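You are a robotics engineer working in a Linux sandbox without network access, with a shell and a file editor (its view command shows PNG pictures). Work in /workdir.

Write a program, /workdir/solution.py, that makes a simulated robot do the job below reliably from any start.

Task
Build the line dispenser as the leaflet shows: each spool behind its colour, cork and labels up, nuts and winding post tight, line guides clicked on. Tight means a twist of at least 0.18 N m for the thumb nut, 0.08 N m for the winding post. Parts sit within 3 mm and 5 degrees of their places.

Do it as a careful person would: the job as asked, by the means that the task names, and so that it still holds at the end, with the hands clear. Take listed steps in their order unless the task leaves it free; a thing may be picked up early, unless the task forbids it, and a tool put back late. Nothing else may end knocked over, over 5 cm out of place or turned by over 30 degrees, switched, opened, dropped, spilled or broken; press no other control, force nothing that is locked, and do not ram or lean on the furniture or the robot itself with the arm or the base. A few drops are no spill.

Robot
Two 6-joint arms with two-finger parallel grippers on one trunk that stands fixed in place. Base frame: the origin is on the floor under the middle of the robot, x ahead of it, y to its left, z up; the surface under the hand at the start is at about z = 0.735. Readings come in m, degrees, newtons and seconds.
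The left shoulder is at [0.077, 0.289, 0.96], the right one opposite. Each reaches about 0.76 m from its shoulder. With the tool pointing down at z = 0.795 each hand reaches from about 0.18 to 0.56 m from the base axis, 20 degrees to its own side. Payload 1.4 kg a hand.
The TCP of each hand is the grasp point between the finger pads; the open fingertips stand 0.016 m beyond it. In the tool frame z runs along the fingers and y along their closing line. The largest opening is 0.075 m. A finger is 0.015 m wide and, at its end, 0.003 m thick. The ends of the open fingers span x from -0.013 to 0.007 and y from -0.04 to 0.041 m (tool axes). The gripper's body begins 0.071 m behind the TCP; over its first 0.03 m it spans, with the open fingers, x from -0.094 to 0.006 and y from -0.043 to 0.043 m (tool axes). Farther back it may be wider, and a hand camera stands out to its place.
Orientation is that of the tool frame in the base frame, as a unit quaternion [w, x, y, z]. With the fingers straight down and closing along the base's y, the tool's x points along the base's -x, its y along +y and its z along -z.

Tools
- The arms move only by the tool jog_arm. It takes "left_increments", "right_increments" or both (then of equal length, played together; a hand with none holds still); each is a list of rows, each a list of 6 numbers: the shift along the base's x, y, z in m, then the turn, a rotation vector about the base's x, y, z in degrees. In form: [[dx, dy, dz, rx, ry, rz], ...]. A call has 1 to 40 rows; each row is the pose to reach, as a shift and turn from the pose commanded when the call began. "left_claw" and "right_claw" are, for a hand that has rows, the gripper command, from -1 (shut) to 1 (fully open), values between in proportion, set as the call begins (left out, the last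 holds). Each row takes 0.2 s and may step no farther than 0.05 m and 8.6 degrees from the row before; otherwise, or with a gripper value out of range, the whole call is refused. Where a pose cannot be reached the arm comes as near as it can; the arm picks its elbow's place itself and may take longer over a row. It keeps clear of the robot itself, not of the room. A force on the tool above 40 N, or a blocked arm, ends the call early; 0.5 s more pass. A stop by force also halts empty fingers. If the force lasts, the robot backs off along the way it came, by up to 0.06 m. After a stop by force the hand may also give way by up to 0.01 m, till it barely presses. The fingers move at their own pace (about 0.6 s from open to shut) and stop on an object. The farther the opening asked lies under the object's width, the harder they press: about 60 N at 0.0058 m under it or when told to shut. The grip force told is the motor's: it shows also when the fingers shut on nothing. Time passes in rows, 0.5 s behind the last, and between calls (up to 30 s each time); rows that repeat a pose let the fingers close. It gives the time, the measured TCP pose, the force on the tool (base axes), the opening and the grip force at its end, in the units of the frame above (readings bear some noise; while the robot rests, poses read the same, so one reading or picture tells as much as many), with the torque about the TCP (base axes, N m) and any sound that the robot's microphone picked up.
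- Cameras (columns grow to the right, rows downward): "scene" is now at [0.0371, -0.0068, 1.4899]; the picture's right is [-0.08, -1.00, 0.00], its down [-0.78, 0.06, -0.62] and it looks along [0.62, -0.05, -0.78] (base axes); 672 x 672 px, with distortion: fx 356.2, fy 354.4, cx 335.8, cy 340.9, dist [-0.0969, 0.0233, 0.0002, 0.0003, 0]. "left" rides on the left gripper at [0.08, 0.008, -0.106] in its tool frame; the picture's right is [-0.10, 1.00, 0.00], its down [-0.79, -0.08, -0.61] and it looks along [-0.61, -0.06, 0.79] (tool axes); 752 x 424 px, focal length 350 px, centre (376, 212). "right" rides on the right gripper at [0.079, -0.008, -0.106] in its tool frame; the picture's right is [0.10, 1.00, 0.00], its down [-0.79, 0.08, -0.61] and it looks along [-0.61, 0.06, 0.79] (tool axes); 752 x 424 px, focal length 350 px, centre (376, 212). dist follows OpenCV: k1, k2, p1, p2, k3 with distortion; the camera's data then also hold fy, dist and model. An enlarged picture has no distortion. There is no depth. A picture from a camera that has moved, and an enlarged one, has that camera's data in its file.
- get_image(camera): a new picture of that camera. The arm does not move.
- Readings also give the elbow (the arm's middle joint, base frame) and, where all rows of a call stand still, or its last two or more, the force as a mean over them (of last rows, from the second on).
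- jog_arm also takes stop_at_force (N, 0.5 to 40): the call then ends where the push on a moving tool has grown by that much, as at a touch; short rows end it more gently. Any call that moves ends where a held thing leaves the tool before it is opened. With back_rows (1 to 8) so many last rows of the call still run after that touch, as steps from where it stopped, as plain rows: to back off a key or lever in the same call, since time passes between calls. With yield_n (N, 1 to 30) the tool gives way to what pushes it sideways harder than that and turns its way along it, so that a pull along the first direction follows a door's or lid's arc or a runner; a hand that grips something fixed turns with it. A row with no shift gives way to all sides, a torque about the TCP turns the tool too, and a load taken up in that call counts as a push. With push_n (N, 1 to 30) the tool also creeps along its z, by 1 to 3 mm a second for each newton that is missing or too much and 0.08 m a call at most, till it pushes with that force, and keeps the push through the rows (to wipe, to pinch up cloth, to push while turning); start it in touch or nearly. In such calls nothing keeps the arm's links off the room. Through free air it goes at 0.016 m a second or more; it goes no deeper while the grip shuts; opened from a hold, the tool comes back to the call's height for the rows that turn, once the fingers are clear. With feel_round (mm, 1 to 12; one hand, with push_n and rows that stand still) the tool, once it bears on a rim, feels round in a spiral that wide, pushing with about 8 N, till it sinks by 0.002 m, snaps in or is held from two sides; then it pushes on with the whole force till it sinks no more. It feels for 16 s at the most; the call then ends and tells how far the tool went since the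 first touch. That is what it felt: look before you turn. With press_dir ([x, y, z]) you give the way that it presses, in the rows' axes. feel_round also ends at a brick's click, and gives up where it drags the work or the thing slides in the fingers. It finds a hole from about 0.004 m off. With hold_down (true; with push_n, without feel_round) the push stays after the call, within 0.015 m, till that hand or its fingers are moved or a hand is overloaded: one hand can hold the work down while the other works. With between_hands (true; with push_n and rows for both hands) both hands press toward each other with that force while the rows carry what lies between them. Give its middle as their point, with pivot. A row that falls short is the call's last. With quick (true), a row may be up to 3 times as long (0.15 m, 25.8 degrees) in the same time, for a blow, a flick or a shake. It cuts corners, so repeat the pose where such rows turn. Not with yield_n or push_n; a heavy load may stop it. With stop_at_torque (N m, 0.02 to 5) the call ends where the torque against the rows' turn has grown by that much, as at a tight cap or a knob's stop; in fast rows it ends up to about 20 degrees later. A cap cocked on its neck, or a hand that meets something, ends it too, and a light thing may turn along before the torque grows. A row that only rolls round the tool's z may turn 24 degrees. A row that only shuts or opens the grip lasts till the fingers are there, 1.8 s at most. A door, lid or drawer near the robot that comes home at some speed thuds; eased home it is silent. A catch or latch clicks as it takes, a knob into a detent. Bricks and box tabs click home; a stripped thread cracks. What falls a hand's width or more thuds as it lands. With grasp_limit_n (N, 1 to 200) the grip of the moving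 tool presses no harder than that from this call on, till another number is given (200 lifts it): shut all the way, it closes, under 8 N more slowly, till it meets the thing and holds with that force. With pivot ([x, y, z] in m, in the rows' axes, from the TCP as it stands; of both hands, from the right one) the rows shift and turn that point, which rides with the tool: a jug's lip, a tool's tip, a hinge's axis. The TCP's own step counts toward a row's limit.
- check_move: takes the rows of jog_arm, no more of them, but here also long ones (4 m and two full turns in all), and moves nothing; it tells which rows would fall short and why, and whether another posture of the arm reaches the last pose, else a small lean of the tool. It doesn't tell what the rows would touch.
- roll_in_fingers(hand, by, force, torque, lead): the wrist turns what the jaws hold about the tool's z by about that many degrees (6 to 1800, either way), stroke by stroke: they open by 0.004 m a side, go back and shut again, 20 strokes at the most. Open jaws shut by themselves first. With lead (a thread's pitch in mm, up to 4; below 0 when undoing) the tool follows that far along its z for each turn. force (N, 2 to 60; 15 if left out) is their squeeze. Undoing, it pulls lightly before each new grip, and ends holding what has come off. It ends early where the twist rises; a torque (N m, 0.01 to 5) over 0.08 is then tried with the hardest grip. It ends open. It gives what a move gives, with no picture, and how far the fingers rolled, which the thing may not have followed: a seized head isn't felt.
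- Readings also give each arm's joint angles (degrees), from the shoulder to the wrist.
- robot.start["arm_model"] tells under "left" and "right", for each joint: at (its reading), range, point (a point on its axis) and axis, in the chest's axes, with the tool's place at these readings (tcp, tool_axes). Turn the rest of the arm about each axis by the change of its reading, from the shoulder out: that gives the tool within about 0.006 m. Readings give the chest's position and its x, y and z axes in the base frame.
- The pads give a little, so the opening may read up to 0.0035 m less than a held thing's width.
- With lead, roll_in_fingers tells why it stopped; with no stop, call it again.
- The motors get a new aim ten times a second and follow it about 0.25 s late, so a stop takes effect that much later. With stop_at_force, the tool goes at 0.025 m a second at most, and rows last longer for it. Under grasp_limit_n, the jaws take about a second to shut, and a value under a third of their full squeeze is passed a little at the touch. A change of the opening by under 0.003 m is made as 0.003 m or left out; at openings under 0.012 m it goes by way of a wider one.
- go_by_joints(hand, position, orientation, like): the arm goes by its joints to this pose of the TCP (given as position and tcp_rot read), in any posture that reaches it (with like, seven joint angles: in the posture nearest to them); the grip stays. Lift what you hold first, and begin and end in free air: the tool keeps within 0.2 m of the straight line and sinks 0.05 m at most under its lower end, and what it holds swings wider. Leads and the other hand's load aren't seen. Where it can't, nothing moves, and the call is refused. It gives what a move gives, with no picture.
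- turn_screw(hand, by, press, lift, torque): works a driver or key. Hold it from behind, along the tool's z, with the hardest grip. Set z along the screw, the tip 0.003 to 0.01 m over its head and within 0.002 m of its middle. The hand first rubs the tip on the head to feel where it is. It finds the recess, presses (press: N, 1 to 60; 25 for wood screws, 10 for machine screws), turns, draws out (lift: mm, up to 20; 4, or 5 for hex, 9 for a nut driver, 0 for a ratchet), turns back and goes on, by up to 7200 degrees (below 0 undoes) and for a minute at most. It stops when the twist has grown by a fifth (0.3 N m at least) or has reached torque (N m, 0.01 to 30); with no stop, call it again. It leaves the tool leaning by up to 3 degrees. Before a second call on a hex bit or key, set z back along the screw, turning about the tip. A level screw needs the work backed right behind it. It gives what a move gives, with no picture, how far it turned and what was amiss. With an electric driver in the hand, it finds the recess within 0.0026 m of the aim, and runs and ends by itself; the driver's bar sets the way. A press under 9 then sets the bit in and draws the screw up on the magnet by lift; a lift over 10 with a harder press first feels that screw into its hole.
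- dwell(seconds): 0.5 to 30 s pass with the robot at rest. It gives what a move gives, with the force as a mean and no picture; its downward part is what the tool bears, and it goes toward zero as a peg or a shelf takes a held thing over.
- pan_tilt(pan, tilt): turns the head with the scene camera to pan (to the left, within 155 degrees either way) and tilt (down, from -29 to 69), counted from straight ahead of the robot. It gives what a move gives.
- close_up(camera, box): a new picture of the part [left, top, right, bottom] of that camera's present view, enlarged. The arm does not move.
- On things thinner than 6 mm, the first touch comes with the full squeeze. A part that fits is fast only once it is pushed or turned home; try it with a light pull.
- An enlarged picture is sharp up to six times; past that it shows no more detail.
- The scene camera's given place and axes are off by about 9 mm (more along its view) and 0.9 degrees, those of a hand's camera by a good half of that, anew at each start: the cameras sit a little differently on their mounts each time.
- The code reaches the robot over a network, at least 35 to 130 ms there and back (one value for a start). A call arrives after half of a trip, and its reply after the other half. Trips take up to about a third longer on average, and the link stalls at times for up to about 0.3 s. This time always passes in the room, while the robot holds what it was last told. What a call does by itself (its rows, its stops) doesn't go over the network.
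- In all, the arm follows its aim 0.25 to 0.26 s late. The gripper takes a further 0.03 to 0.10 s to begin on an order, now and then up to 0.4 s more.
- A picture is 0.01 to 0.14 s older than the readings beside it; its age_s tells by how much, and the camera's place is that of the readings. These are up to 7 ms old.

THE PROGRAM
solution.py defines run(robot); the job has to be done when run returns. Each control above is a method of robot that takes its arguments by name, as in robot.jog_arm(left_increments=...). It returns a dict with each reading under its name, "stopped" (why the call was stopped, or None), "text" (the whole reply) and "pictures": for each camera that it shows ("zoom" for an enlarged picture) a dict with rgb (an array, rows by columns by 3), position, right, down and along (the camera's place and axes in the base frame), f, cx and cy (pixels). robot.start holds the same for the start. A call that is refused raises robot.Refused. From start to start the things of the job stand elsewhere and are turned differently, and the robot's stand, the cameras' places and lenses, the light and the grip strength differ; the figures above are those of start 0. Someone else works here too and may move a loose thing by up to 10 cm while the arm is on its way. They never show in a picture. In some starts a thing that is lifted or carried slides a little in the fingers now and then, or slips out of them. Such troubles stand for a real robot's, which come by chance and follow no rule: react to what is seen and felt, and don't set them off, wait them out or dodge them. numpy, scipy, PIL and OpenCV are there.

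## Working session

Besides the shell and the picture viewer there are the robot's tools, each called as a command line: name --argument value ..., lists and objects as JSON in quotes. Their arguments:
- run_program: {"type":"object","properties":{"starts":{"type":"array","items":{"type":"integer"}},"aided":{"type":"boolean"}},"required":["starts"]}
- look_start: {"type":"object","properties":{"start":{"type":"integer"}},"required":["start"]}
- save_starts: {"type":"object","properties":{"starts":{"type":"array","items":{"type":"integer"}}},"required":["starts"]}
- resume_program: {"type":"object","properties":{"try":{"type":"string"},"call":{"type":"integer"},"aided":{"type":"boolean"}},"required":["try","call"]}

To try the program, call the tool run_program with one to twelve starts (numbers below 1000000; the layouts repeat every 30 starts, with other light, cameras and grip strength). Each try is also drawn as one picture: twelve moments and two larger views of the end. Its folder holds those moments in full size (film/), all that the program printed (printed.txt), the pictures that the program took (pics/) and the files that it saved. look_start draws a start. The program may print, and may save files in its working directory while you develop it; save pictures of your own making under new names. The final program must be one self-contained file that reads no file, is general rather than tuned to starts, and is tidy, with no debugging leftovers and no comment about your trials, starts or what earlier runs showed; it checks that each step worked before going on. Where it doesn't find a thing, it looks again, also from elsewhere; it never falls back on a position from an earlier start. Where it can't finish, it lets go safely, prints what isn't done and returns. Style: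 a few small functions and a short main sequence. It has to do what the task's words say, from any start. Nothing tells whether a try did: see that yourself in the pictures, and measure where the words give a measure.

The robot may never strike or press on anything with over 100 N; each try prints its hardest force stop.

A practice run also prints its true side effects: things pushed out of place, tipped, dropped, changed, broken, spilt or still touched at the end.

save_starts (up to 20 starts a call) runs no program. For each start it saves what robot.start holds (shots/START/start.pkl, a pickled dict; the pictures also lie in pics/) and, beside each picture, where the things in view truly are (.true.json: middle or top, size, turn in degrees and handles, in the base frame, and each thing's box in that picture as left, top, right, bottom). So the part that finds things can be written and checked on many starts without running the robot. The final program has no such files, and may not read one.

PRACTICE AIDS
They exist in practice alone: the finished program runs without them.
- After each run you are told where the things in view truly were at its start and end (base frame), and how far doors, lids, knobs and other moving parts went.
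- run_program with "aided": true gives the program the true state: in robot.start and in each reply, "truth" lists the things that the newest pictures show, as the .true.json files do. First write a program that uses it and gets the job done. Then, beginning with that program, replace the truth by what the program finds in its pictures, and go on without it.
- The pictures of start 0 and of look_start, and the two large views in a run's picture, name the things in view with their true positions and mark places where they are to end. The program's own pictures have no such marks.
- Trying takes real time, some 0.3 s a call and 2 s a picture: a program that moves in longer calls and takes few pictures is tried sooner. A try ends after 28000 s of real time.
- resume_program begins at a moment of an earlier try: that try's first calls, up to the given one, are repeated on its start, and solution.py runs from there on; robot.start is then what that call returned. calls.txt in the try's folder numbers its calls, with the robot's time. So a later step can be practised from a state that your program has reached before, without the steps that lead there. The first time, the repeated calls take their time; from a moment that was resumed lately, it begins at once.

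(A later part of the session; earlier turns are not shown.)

```bash
cd /workdir; cat src/m7_main.py src/xdrop.py src/m4_survey.py; cat src/mk.py
```

```text
# ---------------------------------------------------------------- the job

class Job:
    """The two arms, what they have found out, and what is known about the head camera's error."""

    def __init__(self, robot):
        self.robot, self.memory, self.offset = robot, Memory(), np.zeros(3)
        self.arms = [Arm(robot, side, shoulder) for side, shoulder in zip(('left', 'right'), SHOULDERS)]
        self.unready, self.right_edge = list(self.arms), 0
        robot.pan_tilt(pan=0, tilt=58)

    def park(self):
        """Swings both arms out of the view; the right one stays over the table, clear of what is beside it."""
        swing = np.degrees(np.arcsin(np.clip((-self.right_edge - .32) / .27, 0, .87)))
        for arm, azimuth, radius in zip(self.arms, (60, -swing), (.26, .22)):
            T = pose(arm.shoulder + rot(UP * azimuth) @ [radius, 0, -.01], facing(azimuth))
            if norm((arm.aim - arm.corrected(T, -1))[:3]) > .05:
                arm.travel(T, CRUISE + .02, opening=.075)

    def survey(self, whim=0):
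        self.park()
        wanted = [sort_of(home) for home in homes()[len(self.memory.mounted):]]
        scene = Scene(panorama(self.robot, pose(self.offset)), wanted, self.memory, whim)
        self.right_edge = min(self.right_edge, scene.right_edge)
        note('SCENE', self.right_edge, scene.base[:2, 3] * 1e3, heading(scene.base[:3, 0]), len(scene.parts), 'of', len(wanted), 'offset', self.offset * 1e3, clock(self.robot))  #D
        return scene

    def make(self, move, scene):
        """Makes a move and learns from it how far off the survey was."""
        note('MOVE', move.skill.__name__, move.details[0].side, *describe(move))  #D
        arm, *details = move.details
        moved = details[:1] if move.skill in (mount, shift_part, turn_up, rake) else []
        for part in moved:
            self.memory.forget(part)
        try:
            self.offset += move.skill(arm, scene, *details) / 2
        except Miss:
            self.memory.suspect.update(map(sort_of, moved))
            back_out(arm, scene)
            raise

    def next_move(self, scene, home, unsure, misses):
        def by_nearest_arm(T, skill, *details):
            return Move(0, skill, (min(self.arms, key=lambda arm: arm.radius(T)), *details), [], None)

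        if self.unready:
            return Move(0, get_ready, [self.unready.pop(0)], [], None)
        if unsure:
            return by_nearest_arm(scene.base @ home.pose, inspect, home)
        if home.kind in TIGHT and self.is_on(home):
            return plan_hauling(self.arms, scene) or by_nearest_arm(scene.base @ home.pose, tighten, home)
        for part in filter(self.memory.in_doubt, scene.parts):
            return by_nearest_arm(part.pose, examine, part)
        if sort_of(home) not in map(sort_of, scene.parts):
            places = [scene.base] + [pose([x, y, TABLE]) for x in (.33, .58) for y in (.3, -.3, 0)]
            return by_nearest_arm(places[misses % 7], search, home, places[misses % 7])
        return plan(self.arms, scene, home)

    def is_on(self, home):
        return any(part[:2] == home[:2] for part in self.memory.mounted)

    def finish(self, home):
        """Works until this part is mounted and, if it is to be, tight. Returns what stood in the way."""
        misses, unsure, self.memory.false = [], False, []
        for _ in range(60):
            try:
                mark(self)  #D
                scene = self.survey(min(3, len(misses) / 2))
                move = self.next_move(scene, home, unsure, len(misses))
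                unsure = move.skill is mount
                self.make(move, scene)
                unsure = False
                if move.skill is tighten or home.kind not in TIGHT and self.is_on(home):
                    return None
            except (Miss, self.robot.Refused) as miss:
                note('MISS', miss)  #D
                misses.append(miss)
                if len(misses) == 16:
                    break
        return misses[-1] if misses else 'it takes too many moves'


def run(robot):
    job, steps = Job(robot), homes()
    for done, home in enumerate(steps):
        trouble = job.finish(home)
        if trouble:
            print(f'Stopped: {trouble}. Not done:', ', '.join(f'{p.colour} {p.kind}'.strip() for p in steps[done:]))
            break
    else:
        print('The line dispenser is built.')
    job.park()
_play=Arm.play; _rng=np.random.default_rng()
def _dropping(self,poses,opening=None,**o):
    if self.load and len(poses)>7 and opening is None and not o and _tb.extract_stack()[-3].name=='carry' and _rng.random()<.22:
        k=_rng.integers(2,len(poses)-2); _play(self,poses[:k]); kind=self.load.kind; note('DROP',kind,(self.hand@self.held)[:3,3]*1e3)
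        self.load=None; _play(self,poses[k:k+3],self.width+.005); raise Miss('DROPPED '+kind)
    return _play(self,poses,opening,**o)
Arm.play=_dropping

# ---------------------------------------------------------------- the survey

# For each sort of part: its class of colour, its tint, and how far the tint may be off.
LOOKS = {('disc', ''): ('brown', (-.25, .42, .5), (.35, .1, .14)),
         ('spool', 'blue'): ('blue', (-.75, -.3, -.46), (.5, .2, .2)),
         ('spool', 'yellow'): ('yellow', (-.5, .28, 1.1), (.5, .12, .35)),
         ('spool', 'brown'): ('brown', (-.95, .42, .3), (.45, .14, .15)),
         ('nut', ''): ('yellow', (-.5, .37, .95), (.55, .12, .25)),
         ('guide', ''): ('black', (-1.25, .13, .09), (.4, .12, .12)),
         ('post', ''): ('pale', (0, .15, .16), (.35, .07, .08)),
         ('overturned disc', ''): ('grey', (.1, .1, .09), (.7, .07, .08)),
         ('disc on its rim', ''): ('brown', (-.3, .25, .3), (1, .3, .4))}
PLAIN = {'spool': False, 'overturned spool': True, 'nut': True}         # whose upper face is plain
CELL = .004
FIELD = grid(np.arange(.1, 1, CELL), np.arange(-.9, .9, CELL), [TABLE]).reshape(225, -1, 3)


def panorama(robot, correction):
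    """One view of the whole table, joined from two enlarged pictures."""
    left, right = (robot.close_up(camera='scene', box=box)['pictures']['zoom']
                   for box in ([40, 150, 360, 470], [312, 150, 632, 470]))
    scale, (height, width) = left['f'] / right['f'], left['rgb'].shape[:2]
    shift = [left[k] - scale * right[k] for k in ('cx', 'cy')]
    rgb = cv2.warpAffine(right['rgb'], np.c_[scale * np.eye(2), shift], (int(shift[0] + scale * width), height),
                         borderMode=cv2.BORDER_REPLICATE)
    rgb[:, :width] = left['rgb']
    return View(dict(left, rgb=rgb), correction)


def without_specks(mask, size):
    disc = cv2.getStructuringElement(cv2.MORPH_ELLIPSE, (int(size / CELL) | 1,) * 2)
    return cv2.morphologyEx(np.uint8(mask), cv2.MORPH_OPEN, disc) > 0


def table_top(view):
    """The cells of FIELD that lie on the table, and those of them that show it bare."""
    bare = view.classes(FIELD)['table']
    broad = without_specks(bare, .03)
    columns = np.flatnonzero(broad[FIELD[:, 0, 0] > .45].mean(0) > .2)
    if len(columns) < 50:
        raise Miss('the table is not to be seen')
    rows = np.flatnonzero(broad[:, columns].mean(1) > .4)
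    top = np.zeros_like(bare)
    top[rows[0]:rows[-1], columns[0]:columns[-1]] = True
    return top, top & bare


def off_base(base, points):
    """How far the points lie beside the base; below zero over it."""
    return np.max(abs(apply(inv(base), points)[..., :2]) - BASE_HALF, -1)


def ways_to_lie(sort):
    return [sort] + [(name, sort[1]) for name, fall in FALLS.items() if fall.kind == sort[0]]


def looks(kind, colour):
    if (kind, colour) in LOOKS:
        return LOOKS[kind, colour]
    shade, tint, spread = LOOKS[FALLS[kind].kind, colour]
    return shade, tint, np.multiply(spread, 2)


def likeness(view, kind, colour, T, score):
    """The score of an outline, less what its colour speaks against it."""
    _, tint, spread = looks(kind, colour)
    return score - .08 * np.sum(((tint_of(view, kind, T) - tint) / spread) ** 2)


def sightings(view, base, top, sorts):
    """Everything on the table or the base that looks like a part of these sorts, the likeliest first."""
    found, steps = [], np.arange(-.02, .021, .004)
    within_reach = np.min(norm((FIELD[:, :, None] - SHOULDERS)[..., :2], axis=-1), -1) < .765
    for tile in FIELD[::10, ::10][(top & within_reach)[::10, ::10]]:
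        tile = np.r_[tile[:2], BASE_TOP if off_base(base, tile) < 0 else TABLE]
        for kind, colour in sorts:
            around = grid(steps, steps, [KINDS[kind].height * .6]) + tile
            if view.classes(around)[looks(kind, colour)[0]].sum() >= 4:
                T = match_part(view, kind, pose(tile), .02, range(0, 360 if kind in FALLS else 180, 30), .002)[1]
                score, T = match_part(view, kind, T, .003, range(-20, 21, 5))
                score = likeness(view, kind, colour, T, score) - .15 * (off_base(base, T[:3, 3]) < .01)
                found.append((score, Part(kind, colour, T)))
    return sorted(found, key=lambda entry: -entry[0])


class Memory:
    """What the hands have found out.

    mounted: the homes that are filled. suspect: the sorts of which a part may have fallen over.
    examined: loose parts as seen from close by. false: sightings that were nothing.
    """

    def __init__(self):
        self.mounted, self.suspect, self.examined, self.false = [], set(), [], []

    def in_doubt(self, part):
        return (part.kind in FALLS or sort_of(part) in self.suspect) \
            and not any(same(part, other) for other in self.examined)

    def forget(self, part):
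        self.examined = [other for other in self.examined if not same(part, other)]


class Scene:
    """Where the base and the loose parts are, and how much room there is on the table.

    whim: by how much chance may sway the choice of a hold, so that a failed move isn't merely repeated.
    """

    def __init__(self, view, wanted, memory, whim):
        self.top, bare = table_top(view)
        score, self.base = match_base(view, pose([.48, 0, BASE_TOP]), .36, range(0, 360, 4))
        if score < .01:
            raise Miss('the base is not to be seen')
        self.memory, self.whim, self.parts = memory, whim, list(memory.examined)
        self.add(view, wanted)
        self.right_edge = FIELD[self.top][:, 1].min()
        fixed = without_specks(self.top & ~bare & (off_base(self.base, FIELD) > .015), .085)
        self.clearing = cv2.distanceTransform(np.uint8(self.top & ~fixed), cv2.DIST_L2, 5) * CELL

    def add(self, view, wanted):
        """Adds those of the wanted parts that are still missing and show in this view, standing or else fallen."""
        missing = Counter(wanted) - Counter(map(sort_of, self.parts))
        for ways in (slice(1), slice(1, None)):
            sorts = [way for sort in +missing for way in ways_to_lie(sort)[ways]]
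            for score, part in sightings(view, self.base, self.top, sorts):
                taken = self.fixtures() + self.parts + self.memory.false
                if score > .4 and missing[sort_of(part)] > 0 \
                        and not any(same(part, other) or covers(view, part, other) for other in taken):
                    note('   fallen?', part.kind, part.pose[:2, 3] * 1e3, heading(part.pose[:3, 0]), score) if part.kind in FALLS else 0  #D
                    missing[sort_of(part)] -= 1
                    self.parts.append(part)

    def fixtures(self):
        """The spindles and what has been mounted so far."""
        spindles = [Part('spindle', colour, pose([x, SPINDLE_Y, 0])) for colour, x in SLOTS.items()]
        return [part._replace(pose=self.base @ part.pose) for part in spindles + self.memory.mounted]

    def room(self, points):
        """Distance from the table's edge and from large things that have to stay."""
        cells = np.int32((points - FIELD[0, 0])[..., :2] / CELL + .5)
        i, j = np.moveaxis(np.clip(cells, 0, np.array(FIELD.shape[:2]) - 1), -1, 0)
        return self.clearing[i, j]


def same(part, other):
    return sort_of(part) == sort_of(other) and norm((part.pose - other.pose)[:2, 3]) < .022


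def covers(view, part, other):
    """Whether the two are seen in the same place."""
    ways = [unit(apply(p.pose, UP * KINDS[p.kind].height / 2) - view.eye) for p in (part, other)]
    apart = norm(np.cross(*ways)) * norm(part.pose[:3, 3] - view.eye)
    return apart < .33 * (KINDS[part.kind].width + KINDS[other.kind].width)
"""mk.py final | dev [RUN CALL [STEPS]] [x=experiment.py]"""
import sys,re,pickle,glob,py_compile
src=''.join(open(f).read() for f in sorted(glob.glob('/workdir/src/m[0-9]_*.py')))
args=[a for a in sys.argv[2:] if '=' not in a]
if sys.argv[1]=='final': src=''.join(l for l in src.splitlines(True) if not l.rstrip().endswith('#D'))
else:
    src+=open('/workdir/src/dbg.py').read()
    if args:
        run=sorted(glob.glob(f'/workdir/runs/{args[0]}*'))[0]
        src+=f"STATE={pickle.load(open(run+'/log.pkl','rb'))['marks'][int(args[1])]!r}\nCALL0={int(args[1])}\n"
        if len(args)>2: src+=f'STEPS={args[2]}\n'
    for a in sys.argv[2:]:
        if a.startswith('x='): src+=open(a[2:]).read()
open('/workdir/solution.py','w').write(src); py_compile.compile('/workdir/solution.py',doraise=True); print(len(src.splitlines()),'lines')
```

run_program --starts '[1,4,7,8,12,14]' --aided true

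```text
start 1: the program ran to its end; ended at 1331 s after 754 calls; force stops 0; side effects: none; picture: runs/036_start1/film.png
truly, at the start (base frame, m): dispenser base middle [0.434, 0.145, 0.769], turned -143.0 degrees; brake disc middle [0.375, 0.332, 0.74], turned -3.0 degrees; suture spool middle [0.539, 0.446, 0.749], turned -120.0 degrees; brake disc middle [0.528, 0.329, 0.74], turned 154.0 degrees; brake disc middle [0.45, 0.344, 0.74], turned -145.0 degrees; suture spool middle [0.447, 0.419, 0.749], turned -65.0 degrees; thumb nut middle [0.461, -0.146, 0.747], turned 23.0 degrees; line guide middle [0.378, -0.181, 0.755], turned -59.0 degrees; thumb nut middle [0.488, -0.211, 0.747], turned 23.0 degrees; line guide middle [0.398, -0.229, 0.755], turned -79.0 degrees; thumb nut middle [0.515, -0.276, 0.747], turned 23.0 degrees; line guide middle [0.418, -0.277, 0.755], turned -62.0 degrees; winding post middle [0.442, -0.322, 0.77], turned 23.0 degrees; fittings tray middle [0.444, -0.235, 0.74], turned -67.0 degrees
truly, at the end (base frame, m): dispenser base middle [0.391, 0.169, 0.769], turned -122.0 degrees; suture spool middle [0.464, 0.232, 0.771], turned 129.0 degrees; suture spool middle [0.421, 0.165, 0.771], turned -78.0 degrees; suture spool middle [0.378, 0.096, 0.771], turned -91.0 degrees; thumb nut middle [0.675, -0.055, 0.743], turned 151.0 degrees; line guide middle [0.378, -0.181, 0.755], turned -59.0 degrees; thumb nut middle [0.488, -0.211, 0.747], turned 23.0 degrees; line guide middle [0.398, -0.229, 0.755], turned -79.0 degrees; thumb nut middle [0.351, -0.019, 0.743], turned 160.0 degrees; line guide middle [0.418, -0.277, 0.755], turned -62.0 degrees; winding post middle [0.442, -0.322, 0.77], turned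 23.0 degrees; fittings tray middle [0.444, -0.235, 0.74], turned -67.0 degrees; tissue box middle [0.207, -0.885, 0.886], turned 176.0 degrees
Stopped: the base is not where it was. Not done: blue nut, yellow nut, brown nut, blue guide, yellow guide, brown guide, post

start 4: the program ran to its end; ended at 2014 s after 1075 calls; force stops 0; side effects: none; picture: runs/036_start4/film.png
truly, at the start (base frame, m): dispenser base middle [0.419, -0.213, 0.769], turned 168.0 degrees; brake disc middle [0.575, -0.007, 0.74], turned 76.0 degrees; suture spool middle [0.441, 0.031, 0.749], turned -108.0 degrees; brake disc middle [0.662, -0.21, 0.74], turned 61.0 degrees; suture spool middle [0.545, 0.103, 0.749], turned -102.0 degrees; brake disc middle [0.611, 0.223, 0.74], turned -91.0 degrees; suture spool middle [0.43, 0.124, 0.749], turned -51.0 degrees; thumb nut middle [0.478, -0.375, 0.747], turned 5.0 degrees; line guide middle [0.389, -0.383, 0.755], turned -77.0 degrees; thumb nut middle [0.485, -0.444, 0.747], turned 5.0 degrees; line guide middle [0.394, -0.435, 0.755], turned -97.0 degrees; thumb nut middle [0.491, -0.514, 0.747], turned 5.0 degrees; line guide middle [0.398, -0.486, 0.755], turned -80.0 degrees; winding post middle [0.408, -0.537, 0.77], turned 5.0 degrees; fittings tray middle [0.436, -0.454, 0.74], turned -85.0 degrees
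truly, at the end (base frame, m): dispenser base middle [0.382, -0.138, 0.769], turned 141.0 degrees; suture spool middle [0.437, -0.218, 0.771], turned -39.0 degrees; suture spool middle [0.374, -0.168, 0.771], turned -139.0 degrees; suture spool middle [0.312, -0.117, 0.771], turned -85.0 degrees; thumb nut middle [0.374, -0.167, 0.793], turned 30.0 degrees; line guide middle [0.469, -0.176, 0.763], turned -39.0 degrees; thumb nut middle [0.437, -0.217, 0.793], turned 25.0 degrees; line guide middle [0.407, -0.127, 0.763], turned -39.0 degrees; thumb nut middle [0.312, -0.117, 0.793], turned 37.0 degrees; line guide middle [0.344, -0.077, 0.763], turned 142.0 degrees; winding post middle [0.311, -0.035, 0.778], turned 95.0 degrees; fittings tray middle [0.436, -0.454, 0.74], turned -85.0 degrees
The line dispenser is built.

start 7: the program ran to its end; ended at 2261 s after 1275 calls; force stops 0; side effects: none; picture: runs/036_start7/film.png
truly, at the start (base frame, m): dispenser base middle [0.496, 0.103, 0.769], turned -13.0 degrees; brake disc middle [0.48, 0.446, 0.74], turned -84.0 degrees; suture spool middle [0.54, 0.312, 0.749], turned -136.0 degrees; brake disc middle [0.583, 0.401, 0.74], turned -81.0 degrees; suture spool middle [0.661, 0.31, 0.749], turned -75.0 degrees; brake disc middle [0.766, 0.32, 0.74], turned 57.0 degrees; suture spool middle [0.395, 0.333, 0.749], turned -80.0 degrees; thumb nut middle [0.615, -0.197, 0.747], turned -35.0 degrees; line guide middle [0.541, -0.146, 0.755], turned -117.0 degrees; thumb nut middle [0.575, -0.254, 0.747], turned -35.0 degrees; line guide middle [0.511, -0.188, 0.755], turned -137.0 degrees; thumb nut middle [0.535, -0.312, 0.747], turned -35.0 degrees; line guide middle [0.481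, -0.231, 0.755], turned -120.0 degrees; winding post middle [0.456, -0.276, 0.77], turned -35.0 degrees; fittings tray middle [0.531, -0.23, 0.74], turned -125.0 degrees
truly, at the end (base frame, m): dispenser base middle [0.356, -0.011, 0.769], turned -75.0 degrees; suture spool middle [0.36, 0.085, 0.771], turned 171.0 degrees; suture spool middle [0.381, 0.008, 0.771], turned 79.0 degrees; suture spool middle [0.401, -0.069, 0.771], turned 140.0 degrees; thumb nut middle [0.416, -0.396, 0.749], turned 168.0 degrees; line guide middle [0.541, -0.146, 0.755], turned -117.0 degrees; thumb nut middle [0.38, 0.007, 0.793], turned 75.0 degrees; line guide middle [0.511, -0.188, 0.755], turned -137.0 degrees; thumb nut middle [0.36, 0.085, 0.793], turned -50.0 degrees; line guide middle [0.331, -0.233, 0.751], turned -171.0 degrees; winding post middle [0.456, -0.276, 0.77], turned -35.0 degrees
Stopped: the hand does not come to rest in its place. Not done: brown nut, blue guide, yellow guide, brown guide, post

start 8: the program ran to its end; ended at 1702 s after 960 calls; force stops 0; side effects: none; picture: runs/036_start8/film.png
truly, at the start (base frame, m): dispenser base middle [0.432, 0.21, 0.769], turned 177.0 degrees; brake disc middle [0.604, 0.089, 0.74], turned -38.0 degrees; suture spool middle [0.547, 0.394, 0.749], turned -105.0 degrees; brake disc middle [0.639, 0.279, 0.74], turned -108.0 degrees; suture spool middle [0.743, 0.362, 0.749], turned -72.0 degrees; brake disc middle [0.339, 0.443, 0.74], turned -89.0 degrees; suture spool middle [0.455, 0.449, 0.749], turned -48.0 degrees; thumb nut middle [0.508, -0.057, 0.747], turned 24.0 degrees; line guide middle [0.425, -0.093, 0.755], turned -58.0 degrees; thumb nut middle [0.536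, -0.121, 0.747], turned 24.0 degrees; line guide middle [0.446, -0.141, 0.755], turned -78.0 degrees; thumb nut middle [0.564, -0.185, 0.747], turned 24.0 degrees; line guide middle [0.467, -0.188, 0.755], turned -61.0 degrees; winding post middle [0.492, -0.233, 0.77], turned 24.0 degrees; fittings tray middle [0.492, -0.145, 0.74], turned -66.0 degrees
truly, at the end (base frame, m): dispenser base middle [0.356, 0.109, 0.769], turned 107.0 degrees; suture spool middle [0.356, 0.012, 0.771], turned -134.0 degrees; suture spool middle [0.332, 0.088, 0.771], turned -157.0 degrees; suture spool middle [0.308, 0.165, 0.771], turned -134.0 degrees; thumb nut middle [0.356, 0.012, 0.793], turned 114.0 degrees; line guide middle [0.425, -0.093, 0.755], turned -58.0 degrees; thumb nut middle [0.42, -0.028, 0.747], turned -2.0 degrees; line guide middle [0.446, -0.141, 0.755], turned -78.0 degrees; thumb nut middle [0.333, 0.089, 0.793], turned 48.0 degrees; line guide middle [0.467, -0.188, 0.755], turned -61.0 degrees; winding post middle [0.492, -0.233, 0.77], turned 24.0 degrees; fittings tray middle [0.492, -0.145, 0.74], turned -66.0 degrees
Stopped: no nut is to be seen. Not done: brown nut, blue guide, yellow guide, brown guide, post

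start 12: the program crashed; ended at 2951 s after 1294 calls; force stops 0; side effects: none; picture: runs/036_start12/film.png
truly, at the start (base frame, m): dispenser base middle [0.373, 0.159, 0.769], turned -160.0 degrees; brake disc middle [0.636, 0.351, 0.74], turned 10.0 degrees; suture spool middle [0.475, 0.421, 0.749], turned -128.0 degrees; brake disc middle [0.586, 0.262, 0.74], turned 119.0 degrees; suture spool middle [0.435, 0.563, 0.749], turned -44.0 degrees; thumb nut middle [0.589, -0.096, 0.747], turned -21.0 degrees; line guide middle [0.505, -0.063, 0.755], turned -103.0 degrees; thumb nut middle [0.564, -0.161, 0.747], turned -21.0 degrees; line guide middle [0.486, -0.112, 0.755], turned -123.0 degrees; thumb nut middle [0.538, -0.226, 0.747], turned -21.0 degrees; line guide middle [0.468, -0.16, 0.755], turned -106.0 degrees; winding post middle [0.454, -0.21, 0.77], turned -21.0 degrees; fittings tray middle [0.515, -0.148, 0.74], turned -111.0 degrees
truly, at the end (base frame, m): dispenser base middle [0.399, 0.075, 0.769], turned -125.0 degrees; suture spool middle [0.475, 0.135, 0.771], turned 161.0 degrees; suture spool middle [0.429, 0.069, 0.771], turned 154.0 degrees; suture spool middle [0.384, 0.003, 0.771], turned 94.0 degrees; thumb nut middle [0.474, 0.135, 0.793], turned 65.0 degrees; line guide middle [0.505, -0.063, 0.755], turned -103.0 degrees; thumb nut middle [0.384, 0.003, 0.793], turned 84.0 degrees; line guide middle [0.486, -0.112, 0.755], turned -123.0 degrees; thumb nut middle [0.429, 0.069, 0.793], turned -2.0 degrees; line guide middle [0.342, -0.143, 0.751], turned -147.0 degrees; winding post middle [0.454, -0.21, 0.77], turned -21.0 degrees; fittings tray middle [0.515, -0.148, 0.74], turned -111.0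 degrees
Stopped: a pose is out of reach. Not done: blue guide, yellow guide, brown guide, post
Traceback (most recent call last):
  File "solution.py", line 1673, in run
    if 'STATE' not in globals(): return _run(r)
                                        ~~~~^^^
  File "solution.py", line 1619, in run
    job.park()
    ~~~~~~~~^^
  File "solution.py", line 1545, in park
    arm.travel(T, CRUISE + .02, opening=.075)
    ~~~~~~~~~~^^^^^^^^^^^^^^^^^^^^^^^^^^^^^^^
  File "solution.py", line 285, in travel
    self.go(*(raised(P, max(0, height - P[2, 3])) for P in (self.hand, T)), opening=opening)
    ~~~~~~~^^^^^^^^^^^^^^^^^^^^^^^^^^^^^^^^^^^^^^^^^^^^^^^^^^^^^^^^^^^^^^^^^^^^^^^^^^^^^^^^^
  File "solution.py", line 281, in go
    self.play(poses[1:] + poses[-1:], opening)
    ~~~~~~~~~^^^^^^^^^^^^^^^^^^^^^^^^^^^^^^^^^
  File "solution.py", line 1690, in _dropping
    return _play(self,poses,opening,**o)
  File "solution.py", line 254, in play
    raise Miss(self.reply['stopped'] or 'a pose is out of reach')
<run_path>.Miss: a pose is out of reach

start 14: the program ran to its end; ended at 1153 s after 556 calls; force stops 1, the hardest at 40 N; side effects: none; picture: runs/036_start14/film.png
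truly, at the start (base frame, m): dispenser base middle [0.43, 0.138, 0.769], turned 9.0 degrees; brake disc middle [0.563, 0.319, 0.74], turned 69.0 degrees; suture spool middle [0.473, 0.38, 0.749], turned -177.0 degrees; brake disc middle [0.646, 0.195, 0.74], turned 82.0 degrees; suture spool middle [0.668, 0.539, 0.749], turned -82.0 degrees; brake disc middle [0.416, 0.284, 0.74], turned 96.0 degrees; suture spool middle [0.529, 0.519, 0.749], turned -38.0 degrees; thumb nut middle [0.591, -0.064, 0.747], turned -12.0 degrees; line guide middle [0.503, -0.045, 0.755], turned -94.0 degrees; thumb nut middle [0.577, -0.132, 0.747], turned -12.0 degrees; line guide middle [0.492, -0.096, 0.755], turned -114.0 degrees; thumb nut middle [0.562, -0.201, 0.747], turned -12.0 degrees; line guide middle [0.481, -0.147, 0.755], turned -97.0 degrees; winding post middle [0.476, -0.198, 0.77], turned -12.0 degrees; fittings tray middle [0.527, -0.127, 0.74], turned -102.0 degrees
truly, at the end (base frame, m): dispenser base middle [0.35, 0.076, 0.769], turned 61.0 degrees; brake disc middle [0.28, 0.009, 0.752], turned -78.0 degrees; suture spool middle [0.473, 0.38, 0.749], turned -177.0 degrees; brake disc middle [0.32, 0.079, 0.752], turned 23.0 degrees; suture spool middle [0.668, 0.539, 0.749], turned -82.0 degrees; brake disc middle [0.394, 0.342, 0.754], turned -172.0 degrees; suture spool middle [0.529, 0.519, 0.749], turned -38.0 degrees; thumb nut middle [0.591, -0.064, 0.747], turned -12.0 degrees; line guide middle [0.503, -0.045, 0.755], turned -94.0 degrees; thumb nut middle [0.577, -0.132, 0.747], turned -12.0 degrees; line guide middle [0.492, -0.096, 0.755], turned -114.0 degrees; thumb nut middle [0.562, -0.201, 0.747], turned -12.0 degrees; line guide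 middle [0.481, -0.147, 0.755], turned -97.0 degrees; winding post middle [0.476, -0.198, 0.77], turned -12.0 degrees; fittings tray middle [0.527, -0.127, 0.74], turned -102.0 degrees; tissue box middle [0.207, -0.785, 0.886], turned 176.0 degrees
Stopped: the disc on its rim is not where it was. Not done: brown disc, blue spool, yellow spool, brown spool, blue nut, yellow nut, brown nut, blue guide, yellow guide, brown guide, post
```

```bash
cd /workdir; cat dev/sm.sh; sh dev/sm.sh 036 | cut -c1-2500
```

```text
#!/bin/bash
# sm.sh RUN : one line per start
for d in /workdir/runs/$1*; do echo "== $(basename $d): $(grep -E '^END' $d/notes.txt) | $(tail -1 $d/printed.txt | cut -c1-110)"
python - $d <<'P'
import sys,re
out=[];mark=0
for l in open(sys.argv[1]+'/notes.txt'):
    w=l.split()
    if l.startswith('----'): mark=w[-1]
    if l.startswith('MOVE') and w[1]!='get_ready': out.append(w[2][0]+dict(mount='',shift_part='>',haul='H',rake='R',tighten='T',inspect='?',examine='e',search='s',turn_up='U')[w[1]]+(w[3][0].upper() if w[1]=='mount' else w[3][0]))
    if l.startswith('MISS'): out.append(f'<@{mark} {l[5:60].strip()}>')
    if l.startswith('REFUSED'): out.append('{'+l[:120].strip()+'}')
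    if '!!' in l and 'snap' not in l: out.append('{'+l[5:70].strip()+'}')
print(' '.join(out))
P
done
== 036_start1: END t=1330.7 call=754 pics=310 | Stopped: the base is not where it was. Not done: blue nut, yellow nut, brown nut, blue guide, yellow guide, br
l>d <@29 DROPPED disc> led led led lHs lD lD {135 stopped in row 1 (left hand): it sank and bears again, or is} lD lS l>s lS lS <@255 the base is not where it was> l?s les lS r>n {343 stopped in row 7 (right hand): the held thing left the tool;} <@329 it has slipped out of the fingers> ren ren ren lN <@366 DROPPED nut> l?n ren lUo <@408 DROPPED overturned nut> ren rUn <@431 the hand does not come to rest in its place> ren r>n <@464 DROPPED nut> ren rUo <@489 the overturned nut is not where it was> ren rUo <@508 the overturned nut is not where it was> ren rUo <@527 the overturned nut is not where it was> ren lUo <@546 the overturned nut is not where it was> ren rUo <@565 the overturned nut is not where it was> ren rUo <@584 the overturned nut is not where it was> ren rUo <@603 the overturned nut is not where it was> ren lUo <@622 the overturned nut is not where it was> ren rUo <@644 DROPPED overturned nut> ren lN {688 stopped in row 7 (left hand): the held thing left the tool; t} <@674 it has slipped out of the fingers> l?n ren lN <@716 the base is not where it was>
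== 036_start12: END t=2950.9 call=1294 pics=419 | <run_path>.Miss: a pose is out of reach
rHs lD lel l>d <@96 DROPPED disc> led led l>d led lD lel l>s lRd led lRd led lRd led lRd led lRd led lel lRd led lel l>d led lD lel lel lel lS lel lS <@457 DROPPED spool> l?s les lS lel lS lel r>n {583 stopped in row 1 (right hand): the held thing left the tool;} <@569 it has slipped out of the fingers> ren ren ren rUo rUn <@631 the nut on its rim is not where it was> ren r>g <@647 DROPPED guide> reg reg reg rUn ren rUo {721 stopped in row 1 (right hand): the held thing left the tool;} <@711 it has slipped out of the fingers> ren r>n ren lN lTn rN lTn ren rN lTn r>g reg lel lG {1240 left hand out of reach, approached as far as the arm can: ro} {1243 left hand out of reach, approached as far as the arm can: ro} <@1233 a pose is out of reach> l?g reg lG {1275 left hand out of reach, approached as far as the arm can: ro} {1279 left hand out of reach, approached as far as the arm can: ro} <@1266 a pose is out of reach> {1280 left hand out of reach, approached as far as the arm can: ro} <@1279 a pose is out of reach> {1281 left hand out of reach, approached as far as the arm can: ro} <@1280 a pose is out of reach> {1282 left hand out of reach, approached as far as the arm can: ro} <@1281 a pose is out of reach> {1283 left hand out of reach, approached as far as the arm can: ro} <@1282 a pose is out of reach> {1284 left hand out of reach, approached as far as the arm can: ro} <@1283 a pose is out of reach> {1285 left hand out of reach, approached as far as the arm can: ro} <@1284 a pose is out of reach> {1286 left hand out of reach, approached as far as the arm can: ro} <@1285 a pose is out of reach> {1287 left hand out of reach, approached as far as the arm can: ro} <@1286 a pose is out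 of reach> {1288 left hand out of reach, approached as far as the arm can: ro} <@1287 a pose is out of reach> {1289 left hand out of reach, approached as far as the arm can: ro} <@1288 a pose is out of reach> {1290 left hand out of reach, approached as far as the arm can: ro} <@1289 a pose is out of reach> {1291 left hand out of reach, approached as far as the arm can: ro} <@1290 a pose is out of reach> {1292 left hand out of reach, approached as far as the arm can: ro} <@1291 a pose is out of reach> {1293 left hand out of reach, approached as far as the arm can: ro} <@1292 a pose is out of reach> {1294 left hand out of reach, approached as far as the arm can: ro}
== 036_start14: END t=1152.6 call=556 pics=231 | Stopped: the disc on its rim is not where it was. Not done: brown disc, blue spool, yellow spool, brown spool,
rHs lHs lD <@76 DROPPED disc> l?d led led leo lD lUo l>d red l>d led lD <@239 DROPPED disc> l?d led lD lUd <@306 the disc on its rim is not where it was> red lsd rUd <@336 the hand does not come to rest in its place> rsd rUo <@370 the overturned disc is not where it was> lsd <@380 no disc is to be seen> lsd lsd <@396 no disc is to be seen> rsd <@404 no disc is to be seen> lsd <@412 no disc is to be seen> lsd lRd <@428 the disc on its rim is not where it was> led lRd {446 stopped in row 27 (left hand): the force on the tool passed i} <@442 stopped in row 27 (left hand): the force on the tool pa> led lRd <@456 the disc on its rim is not where it was> led lRd <@471 the disc on its rim is not where it was> led lRd <@486 the disc on its rim is not where it was> led lRd <@501 the disc on its rim is not where it was> led lRd <@516 the disc on its rim is not where it was> led lRd <@531 the disc on its rim is not where it was> led lRd <@546 the disc on its rim is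 not where it was>
== 036_start4: END t=2013.7 call=1075 pics=277 | The line dispenser is built.
rHs l>d <@54 DROPPED disc> red led red l>d led rD l>d led rD r>d red rD rS l>s {305 stopped in row 7 (left hand): the held thing left the tool; t} <@293 it has slipped out of the fingers> les l>s les rS lS <@380 the base is not where it was> r?s les lS rN rTn rN rTn rN rTn rG rG rG {972 stopped in row 1 (right hand): it sank and bears again, or is} rP {1002 stopped in row 1 (right hand): it sank and bears again, or i} rTp
== 036_start7: END t=2260.5 call=1275 pics=467 | Stopped: the hand does not come to rest in its place. Not done: brown nut, blue guide, yellow guide, brown gui
lHs lHs {76 stopped in row 1 (left hand): the arm was blocked; the command} <@55 stopped in row 1 (left hand): the arm was blocked; the> lHs lD <@102 the disc is not where it was> l?d led led led lD lD l>s lRd led l>d led lD lS <@319 DROPPED spool> l?s les lS <@359 DROPPED spool> l?s les lS lS lS rN <@485 the hand does not come to rest in its place> l?n ren ren ren lN lTn rN rTn r>g rUn reo rUo <@900 the overturned nut is not where it was> reo rUo <@924 the picture does not agree with the readings> reo rUo <@955 the overturned nut is not where it was> reo rUo <@977 the overturned nut is not where it was> reo rUo <@996 the picture does not agree with the readings> reo rUo <@1021 the picture does not agree with the readings> reo rUo <@1045 the overturned nut is not where it was> reo rUo <@1067 the overturned nut is not where it was> reo rUo <@1086 something is in the way beside the overturned nut> reo rUo <@1113 the picture does not agree with the readings> reo rUo <@1141 the overturned nut is not where it was> reo rUo <@1163 the overturned nut is not where it was> reo rUo <@1182 the picture does not agree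 with the readings> reo rUo <@1207 the overturned nut is not where it was> reo rUo <@1226 the overturned nut is not where it was> reo rUn <@1245 the hand does not come to rest in its place>
== 036_start8: END t=1702.1 call=960 pics=295 | Stopped: no nut is to be seen. Not done: brown nut, blue guide, yellow guide, brown guide, post
lHs lHs rHs lD l>d lD l>d lD lS <@237 DROPPED spool> l?s les lS lRs l>s lS lS rN <@409 DROPPED nut> l?n ren ren ren rN lTn lN <@599 the nut is not where it was> l?n rN lTn reo rUo <@792 the overturned nut is not where it was> lsn <@805 no nut is to be seen> rsn rUo <@821 the overturned nut is not where it was> lsn lsn <@842 no nut is to be seen> lsn <@850 no nut is to be seen> rsn <@858 no nut is to be seen> lsn <@866 no nut is to be seen> lsn <@874 no nut is to be seen> lsn <@882 no nut is to be seen> rsn rUo <@898 the overturned nut is not where it was> lsn <@911 no nut is to be seen> lsn <@919 no nut is to be seen> rsn <@927 no nut is to be seen> lsn <@935 no nut is to be seen> lsn <@943 no nut is to be seen> lsn <@951 no nut is to be seen>
```

```bash
cd /workdir; cat src/m5_plan.py
```

```text
# ---------------------------------------------------------------- planning

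# A move that could be made. blockers: loose parts in its way. zone: the points that it needs free.
Move = namedtuple('Move', 'cost skill details blockers zone')
# A way to hold a part: the hand's pose in the frame of the part, and the part's pose.
Hold = namedtuple('Hold', 'cost grip pose blockers zone')
UPRIGHT_REACH = .21, .445         # how near to its shoulder and how far a hand can work upright
TILTS = (0, 10, -10, -20, 20, 26, 32, 37, 42)
FINGER_END = np.array([[.007, 0, .016], [-.013, 0, .016]])
NOWHERE = np.zeros((0, 3))
TRAILING = .08          # the base turns about its middle as if its weight lay this far out


def cheapest(options):
    return min(filter(None, options), key=lambda option: option.cost, default=None)


@lru_cache
def gripper(opening):
    """Points on the fingers, the gripper's body, its camera and the wrist, in the tool frame."""
    fingers = [[x, side * (opening / 2 + y), .016 - .081 * t]
               for t in np.linspace(0, 1, 9) for side in (-1, 1) for y in (0, .003 + .023 * t)
               for x in np.linspace(-.013 - .081 * t, .007, int(3 + 8 * t))]
    body = grid(np.linspace(-.094, .006, 9), np.linspace(-.043, .043, 8), (-.071, -.101))
    box = np.linspace(-1, 1, 5)
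    camera = grid(box, box, box) * [.024, .03, .024] @ rot([0, 37, 0]) + [.08, 0, -.106]
    wrist = grid((-.03, .03), (-.03, .03)) - TCP
    return np.vstack([fingers, body, camera, wrist])


def opening_for(kind):
    return min(.075, KINDS[kind].width + .02)


def grip_on(kind, tilt=0, yaw=0):
    """The hand's pose in the frame of a part that it holds between its pads."""
    R = facing(yaw, tilt)
    height = KINDS[kind].hold - min(FINGER_END @ R[2])
    contact = .014 if 'spool' in kind else .005 if 'disc' in kind else .008       # from the fingertips
    return pose((R @ [.002, 0, contact - .016]) * [1, 1, 0] + UP * height, R)


def hull(kind):
    """Points round the foot and the top of a part."""
    if kind in FALLS:
        return apply(lie(kind), hull(FALLS[kind].kind))
    width, height = KINDS[kind][:2]
    return np.vstack([rot(UP * a) @ [width / 2, 0, z] for a in range(0, 360, 45) for z in (0, height)])


def tipping(kind, tilt, angle):
    """A grip for raising a part's end toward x by this angle, and the part's pose when it has been."""
    grip, tipped = grip_on(kind, tilt, 180 * (tilt > 0)), pose(0, rot([0, -angle, 0]))
    tipped[2, 3] = -apply(tipped, hull(kind))[:, 2].min()
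    lack = max(0, .003 - apply(tipped @ grip, FINGER_END)[:, 2].min())
    return pose(lack * tipped[2, :3] * [1, 1, 0]) @ grip, tipped


def headroom(points, parts):
    """By how much the points have to be raised to pass well over the table and over the parts near them."""
    floor = np.full(len(points), TABLE + .03)
    for part in parts:
        width, height = KINDS[part.kind][:2]
        near = norm(points[:, :2] - part.pose[:2, 3], axis=1) < width / 2 + .02
        floor[near] = np.maximum(floor[near], part.pose[2, 3] + height + .02)
    return np.max(floor - points[:, 2])


def gaps(points, parts):
    """How near the points come to each part, from the side or from above."""
    sizes = np.reshape([KINDS[part.kind][:2] for part in parts], (-1, 2))
    d = points[:, None] - np.reshape([part.pose[:3, 3] for part in parts], (-1, 3))
    return np.maximum(norm(d[..., :2], axis=-1) - sizes[:, 0] / 2, d[..., 2] - sizes[:, 1]).min(0, initial=1)


def crowding(scene, points, own, fixed=None):
    """What it costs to have the gripper at these points, and the loose parts that are in its way."""
    if points[:, 0].min() < TRUNK:
        return np.inf, []
    points = points[points[:, 2] < .83]
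    floor = np.where(off_base(scene.base, points) < .003, BASE_TOP, TABLE)
    floor[(scene.room(points) < .005) & (norm(points - own[:3, 3], axis=1) > .07)] = TABLE + .025
    fixed, loose = ([part for part in parts if norm(part.pose[:3, 3] - own[:3, 3]) > .002]
                    for parts in (scene.fixtures() if fixed is None else fixed, scene.parts))
    near_fixed, near_loose = gaps(points, fixed), gaps(points, loose)
    if np.any(points[:, 2] < floor) or np.any(near_fixed < .001):
        return np.inf, []
    blockers = [part for part, gap in zip(loose, near_loose) if gap < .004]
    return np.sum(np.clip(1 - np.r_[near_fixed, near_loose] / .015, 0, 1)) + 3 * len(blockers), blockers


def best_hold(arm, scene, kind, T, grip, pin=False, free=False):
    """The best of the ways in which the hand can be round a part at T, loose or on its pin, or None.

    With free, the part may be turned any way.
    """
    azimuth, size, across = arm.azimuth(T), KINDS[kind], heading(-grip[:3, 0])
    width = GUIDE_BODY[1] if kind == 'guide' and abs(across) < 45 else size.width
    shape = gripper(width + .008 if pin else opening_for(kind))
    margin = pose(rot(UP * azimuth) @ [.007, 0, max(.03, size.pin - size.seat + .006 if pin else 0)])
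    yaws = azimuth - across + np.array([0, 20, -20, 40, -40, 65, -65, 90, -90]) if free or kind in ROUND \
        else heading(T[:3, 0]) + np.array([0, 180] if kind == 'guide' else [0])
    holds = []
    for yaw in yaws:
        hand = upright(T[:3, 3], yaw) @ grip
        slack = arm.slack(margin @ hand)
        if slack > 0 and arm.slack(hand) > 0:
            points = apply(hand, shape)
            cost, blockers = crowding(scene, points, T)
            cost += 4 * np.arccos(min(1, -grip[2, 2])) + abs(wrap(yaw + across - azimuth)) / 150 \
                + max(0, 1 - slack / 8) + scene.whim * np.random.random()
            if cost < np.inf:
                holds.append(Hold(cost, grip, upright(T[:3, 3], yaw), blockers, points[points[:, 2] < .8]))
    return cheapest(holds)


def holds_on(arms, scene, part, tilts):
    """Every arm and manner of grip that can take the part, with the best hold of that manner."""
    for arm in arms:
        for tilt in tilts:
            for across in (0,) if part.kind in ROUND else (0, 90) if part.kind == 'guide' else (0, 180):
                hold = best_hold(arm, scene, part.kind, part.pose, grip_on(part.kind, tilt, across))
                if hold:
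                    yield arm, hold


def plan_mounting(arms, scene, part, home):
    """Taking the part straight to its home, which is given in the frame of the base."""
    moves = []
    for arm, source in holds_on(arms, scene, part, (0, 5, 10, 15)):
        target = best_hold(arm, scene, part.kind, scene.base @ home.pose, source.grip, pin=True)
        if target:
            moves.append(Move(source.cost + target.cost, mount,
                              (arm, part._replace(pose=source.pose), source.grip,
                               home._replace(pose=inv(scene.base) @ target.pose)),
                              source.blockers + target.blockers, np.vstack([source.zone, target.zone])))
    return cheapest(moves)


def free_spots(scene, part, zone):
    """Places on the bare table for the part, those that are near it, roomy and handy for an arm first."""
    spots = FIELD[::5, ::5].reshape(-1, 3)
    reach = norm((spots[:, None] - SHOULDERS)[..., :2], axis=-1).min(1)
    taken = np.vstack([zone] + [other.pose[:3, 3] for other in scene.parts])
    room = np.min([scene.room(spots), off_base(scene.base, spots), spots[:, 0] - TRUNK - .02,
                   norm((spots[:, None] - taken)[..., :2], axis=-1).min(1) - .02], 0)
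    cost = norm(spots - part.pose[:3, 3], axis=1) + 6 * np.maximum(0, .065 - room) \
        + 3 * np.maximum(0, reach - .42) + 4 * np.maximum(0, TRUNK + .12 - spots[:, 0])
    order = np.argsort(cost)
    return spots[order[((room > KINDS[part.kind].width / 2 + .022) & (abs(reach - .36) < .12))[order]]]


def plan_shifting(arms, scene, part, zone=NOWHERE, then=None):
    """Setting the part down outside the zone; with then, where that finds a move for it."""
    for arm, source in sorted(holds_on(arms, scene, part, TILTS), key=lambda entry: entry[1].cost)[:4]:
        for spot in free_spots(scene, part, zone):
            for turn in (0,) if part.kind in ROUND else (0, 45, -45, 90, -90, 180):
                T = upright(spot, arm.azimuth(pose(spot)) + turn)
                target = best_hold(arm, scene, part.kind, T, source.grip)
                if target and not target.blockers and (not then or then(part._replace(pose=target.pose))):
                    return Move(source.cost + 3, shift_part, (arm, part._replace(pose=source.pose), source.grip,
                                                              target.pose), source.blockers, source.zone)
    return None


def plan_righting(arms, scene, part):
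    """Turning a fallen part by about a quarter toward standing upright."""
    moves = []
    for arm in arms:
        for tilt, angle in ((42, 80), (-38, 80), (37, 76), (-34, 76)):
            grip, tipped = tipping(part.kind, tilt, angle)
            source = best_hold(arm, scene, part.kind, part.pose, grip)
            for spot in free_spots(scene, part, NOWHERE) if source else ():
                target = best_hold(arm, scene, part.kind, pose(spot), tipped @ grip, free=True)
                if target and not target.blockers:
                    cost = source.cost + target.cost + (80 - angle) / 2 + 5 * norm(spot - part.pose[:3, 3])
                    moves.append(Move(cost + 10, turn_up, (arm, part._replace(pose=source.pose), grip,
                                                           target.pose @ tipped), source.blockers, source.zone))
                    break
    return cheapest(moves)


def rake_on(arm, part, tilt, roll):
    """The pose of the shut hand with its tip on the middle of a part's top."""
    R = facing(arm.azimuth(part.pose), tilt) @ rot(UP * roll)
    return pose(apply(part.pose, UP * KINDS[part.kind].height) - R @ [-.003, np.sign(roll) * .005, .015], R)


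def plan_raking(arms, scene, part):
    """Drawing a part that is too far to grip nearer with a fingertip."""
    arm, moves = min(arms, key=lambda arm: arm.radius(part.pose)), []
    if arm.radius(part.pose) < .6:
        return None
    pull = rot(UP * arm.azimuth(part.pose)) @ [min(-.03, .615 - arm.radius(part.pose)), 0, 0]
    for tilt in (48, 52, 56, 60):
        for roll in (90, -90):
            hand = rake_on(arm, part, tilt, roll)
            points = np.vstack([apply(hand, gripper(.004)) + pull * t for t in (0, .33, .67, 1)])
            cost, blockers = crowding(scene, points, part.pose)
            cost += tilt / 15 + 8 + 20 * (arm.slack(pose(-.012 * unit(pull)) @ hand) < -5) * (70 - tilt)
            if cost < np.inf:
                moves.append(Move(cost, rake, (arm, part, tilt, roll, pull), blockers, points[points[:, 2] < .8]))
    return cheapest(moves)


def awkwardness(base, margin=0):
    """How far the pins of the base lie from where a hand can work upright, and how many hand-overs it takes."""
    pins = apply(base, [(x, y, 0) for y in (PEG_Y, SPINDLE_Y) for x in SLOTS.values()] + [(*STUD, 0)])
    reach = norm((pins[:, None] - SHOULDERS)[..., :2], axis=-1)
    beyond = np.max([UPRIGHT_REACH[0] - reach.min(1), reach.min(1) - UPRIGHT_REACH[1], TRUNK + .11 - pins[:, 0]], 0)
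    far = np.r_[reach[3:6, 0] - .5, reach[3:6, 0] - .5, reach[3:6, 1] - .5, reach[[0, 1, 2, 6], 1] - .46]
    return np.maximum(0, beyond + margin), np.clip(far / .04, 0, 1).sum()


def drawn(base, handle, d):
    """The pose of the base after its point handle has been drawn by the short way d."""
    lever = base[:3, :3] @ handle
    turn = np.degrees(np.cross(lever, d)[2] / (TRAILING ** 2 + lever[:2] @ lever[:2]))
    base = upright(0, turn) @ base
    return pose(apply(upright(0, -turn) @ base, handle) + d - base[:3, :3] @ handle, base[:3, :3])


def pulls(arm, scene, handle, hold, direction):
    """The hauls, longer and longer, that draw the base by this handle in one direction."""
    rim = np.vstack([rectangle(-BASE_HALF, BASE_HALF, .03)[0], grid((-1, 1), (-1, 1)) * [*BASE_HALF, 0]])
    at, least_room = apply(inv(scene.base), handle.pose[:3, 3]), min(.025, scene.room(apply(scene.base, rim)).min())
    loose = [part for part in scene.parts if off_base(scene.base, part.pose[:3, 3]) > 0]
    feet = np.reshape([part.pose[:3, 3] for part in loose], (-1, 3))
    margins = np.minimum([KINDS[part.kind].width / 2 + .025 for part in loose], off_base(scene.base, feet) - .002)
    base, zone, blocked = scene.base, [hold.zone], np.zeros(len(loose), bool)
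    for length in np.arange(.02, .37, .02):
        base = drawn(base, at, .02 * direction)
        T = pose(apply(base, at))
        hand = upright(T[:3, 3], heading(hold.pose[:3, 0]) + arm.azimuth(T) - arm.azimuth(hold.pose)) @ hold.grip
        points = apply(hand, gripper(opening_for(handle.kind)))
        nearest, points = points[:, 0].min(), points[points[:, 2] < .82]
        fixed = [part._replace(pose=base @ inv(scene.base) @ part.pose) for part in scene.fixtures()
                 if norm(part.pose[:2, 3] - handle.pose[:2, 3]) > .002]
        if scene.room(apply(base, rim)).min() < least_room or arm.slack(hand) < 0 or nearest < TRUNK \
                or gaps(points, fixed).min() < .004:
            return
        blocked = blocked | (off_base(base, feet) < margins) | (gaps(points, loose) < .006)
        zone.append(apply(base, rim))
        beyond, handovers = awkwardness(base, .012)
        yield Move(100 * beyond.sum() + handovers / 2 + blocked.sum() + hold.cost / 2 + length * 3 + 1, haul,
                   (arm, handle._replace(pose=hold.pose), hold.grip, np.clip(length, .03, .11) * direction),
                   [part for part, hit in zip(loose, blocked) if hit], np.vstack(zone))


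def plan_hauling(arms, scene):
    """Drawing the base to a handier place, or None where it lies well enough."""
    beyond, handovers = awkwardness(scene.base, .012)
    needed = beyond.max() > .02
    if not needed and (scene.memory.mounted or handovers < 5):
        return None
    handles = {part.colour: part for part in scene.fixtures() if part.kind in ('spindle', 'spool', 'nut')}
    moves = []
    for arm in arms:
        for handle in handles.values():
            hold = cheapest(hold for _, hold in holds_on([arm], scene, handle, TILTS[4:]))
            for angle in range(80, 281, 10) if hold else ():        # pushed away, the base would dig in
                moves += pulls(arm, scene, handle, hold, rot(UP * (arm.azimuth(handle.pose) + angle))[:, 0])
    best = cheapest(moves)
    return best if best and best.cost < 100 * beyond.sum() + handovers / 2 + 2 * needed else None


def plan(arms, scene, home):
    """The next move toward having a part in this home."""
    def direct(part):
        return plan_righting(arms, scene, part) if part.kind in FALLS else plan_mounting(arms, scene, part, home)

    parts = [part for part in scene.parts if sort_of(part) == sort_of(home)]
    move = plan_hauling(arms, scene) or cheapest(map(direct, parts)) \
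        or cheapest(plan_shifting(arms, scene, part, then=direct) for part in parts) \
        or cheapest(plan_raking(arms, scene, part) for part in parts)
    zone = NOWHERE
    for _ in range(4):
        if not move or not move.blockers:
            break
        zone = np.vstack([zone, move.zone])
        move = cheapest(plan_shifting(arms, scene, part, zone) or plan_raking(arms, scene, part)
                        for part in move.blockers)
    if not move or move.blockers:
        raise Miss('there is no way to get at it')
    return move


def homes():
    """Where the parts belong on the base, in the order of the leaflet."""
    rows = ('disc', SPINDLE_Y), ('spool', SPINDLE_Y), ('nut', SPINDLE_Y), ('guide', PEG_Y)
    return [Part(kind, colour, pose([x, y, KINDS[kind].seat])) for kind, y in rows for colour, x in SLOTS.items()] \
        + [Part('post', '', pose([*STUD, 0]))]
```

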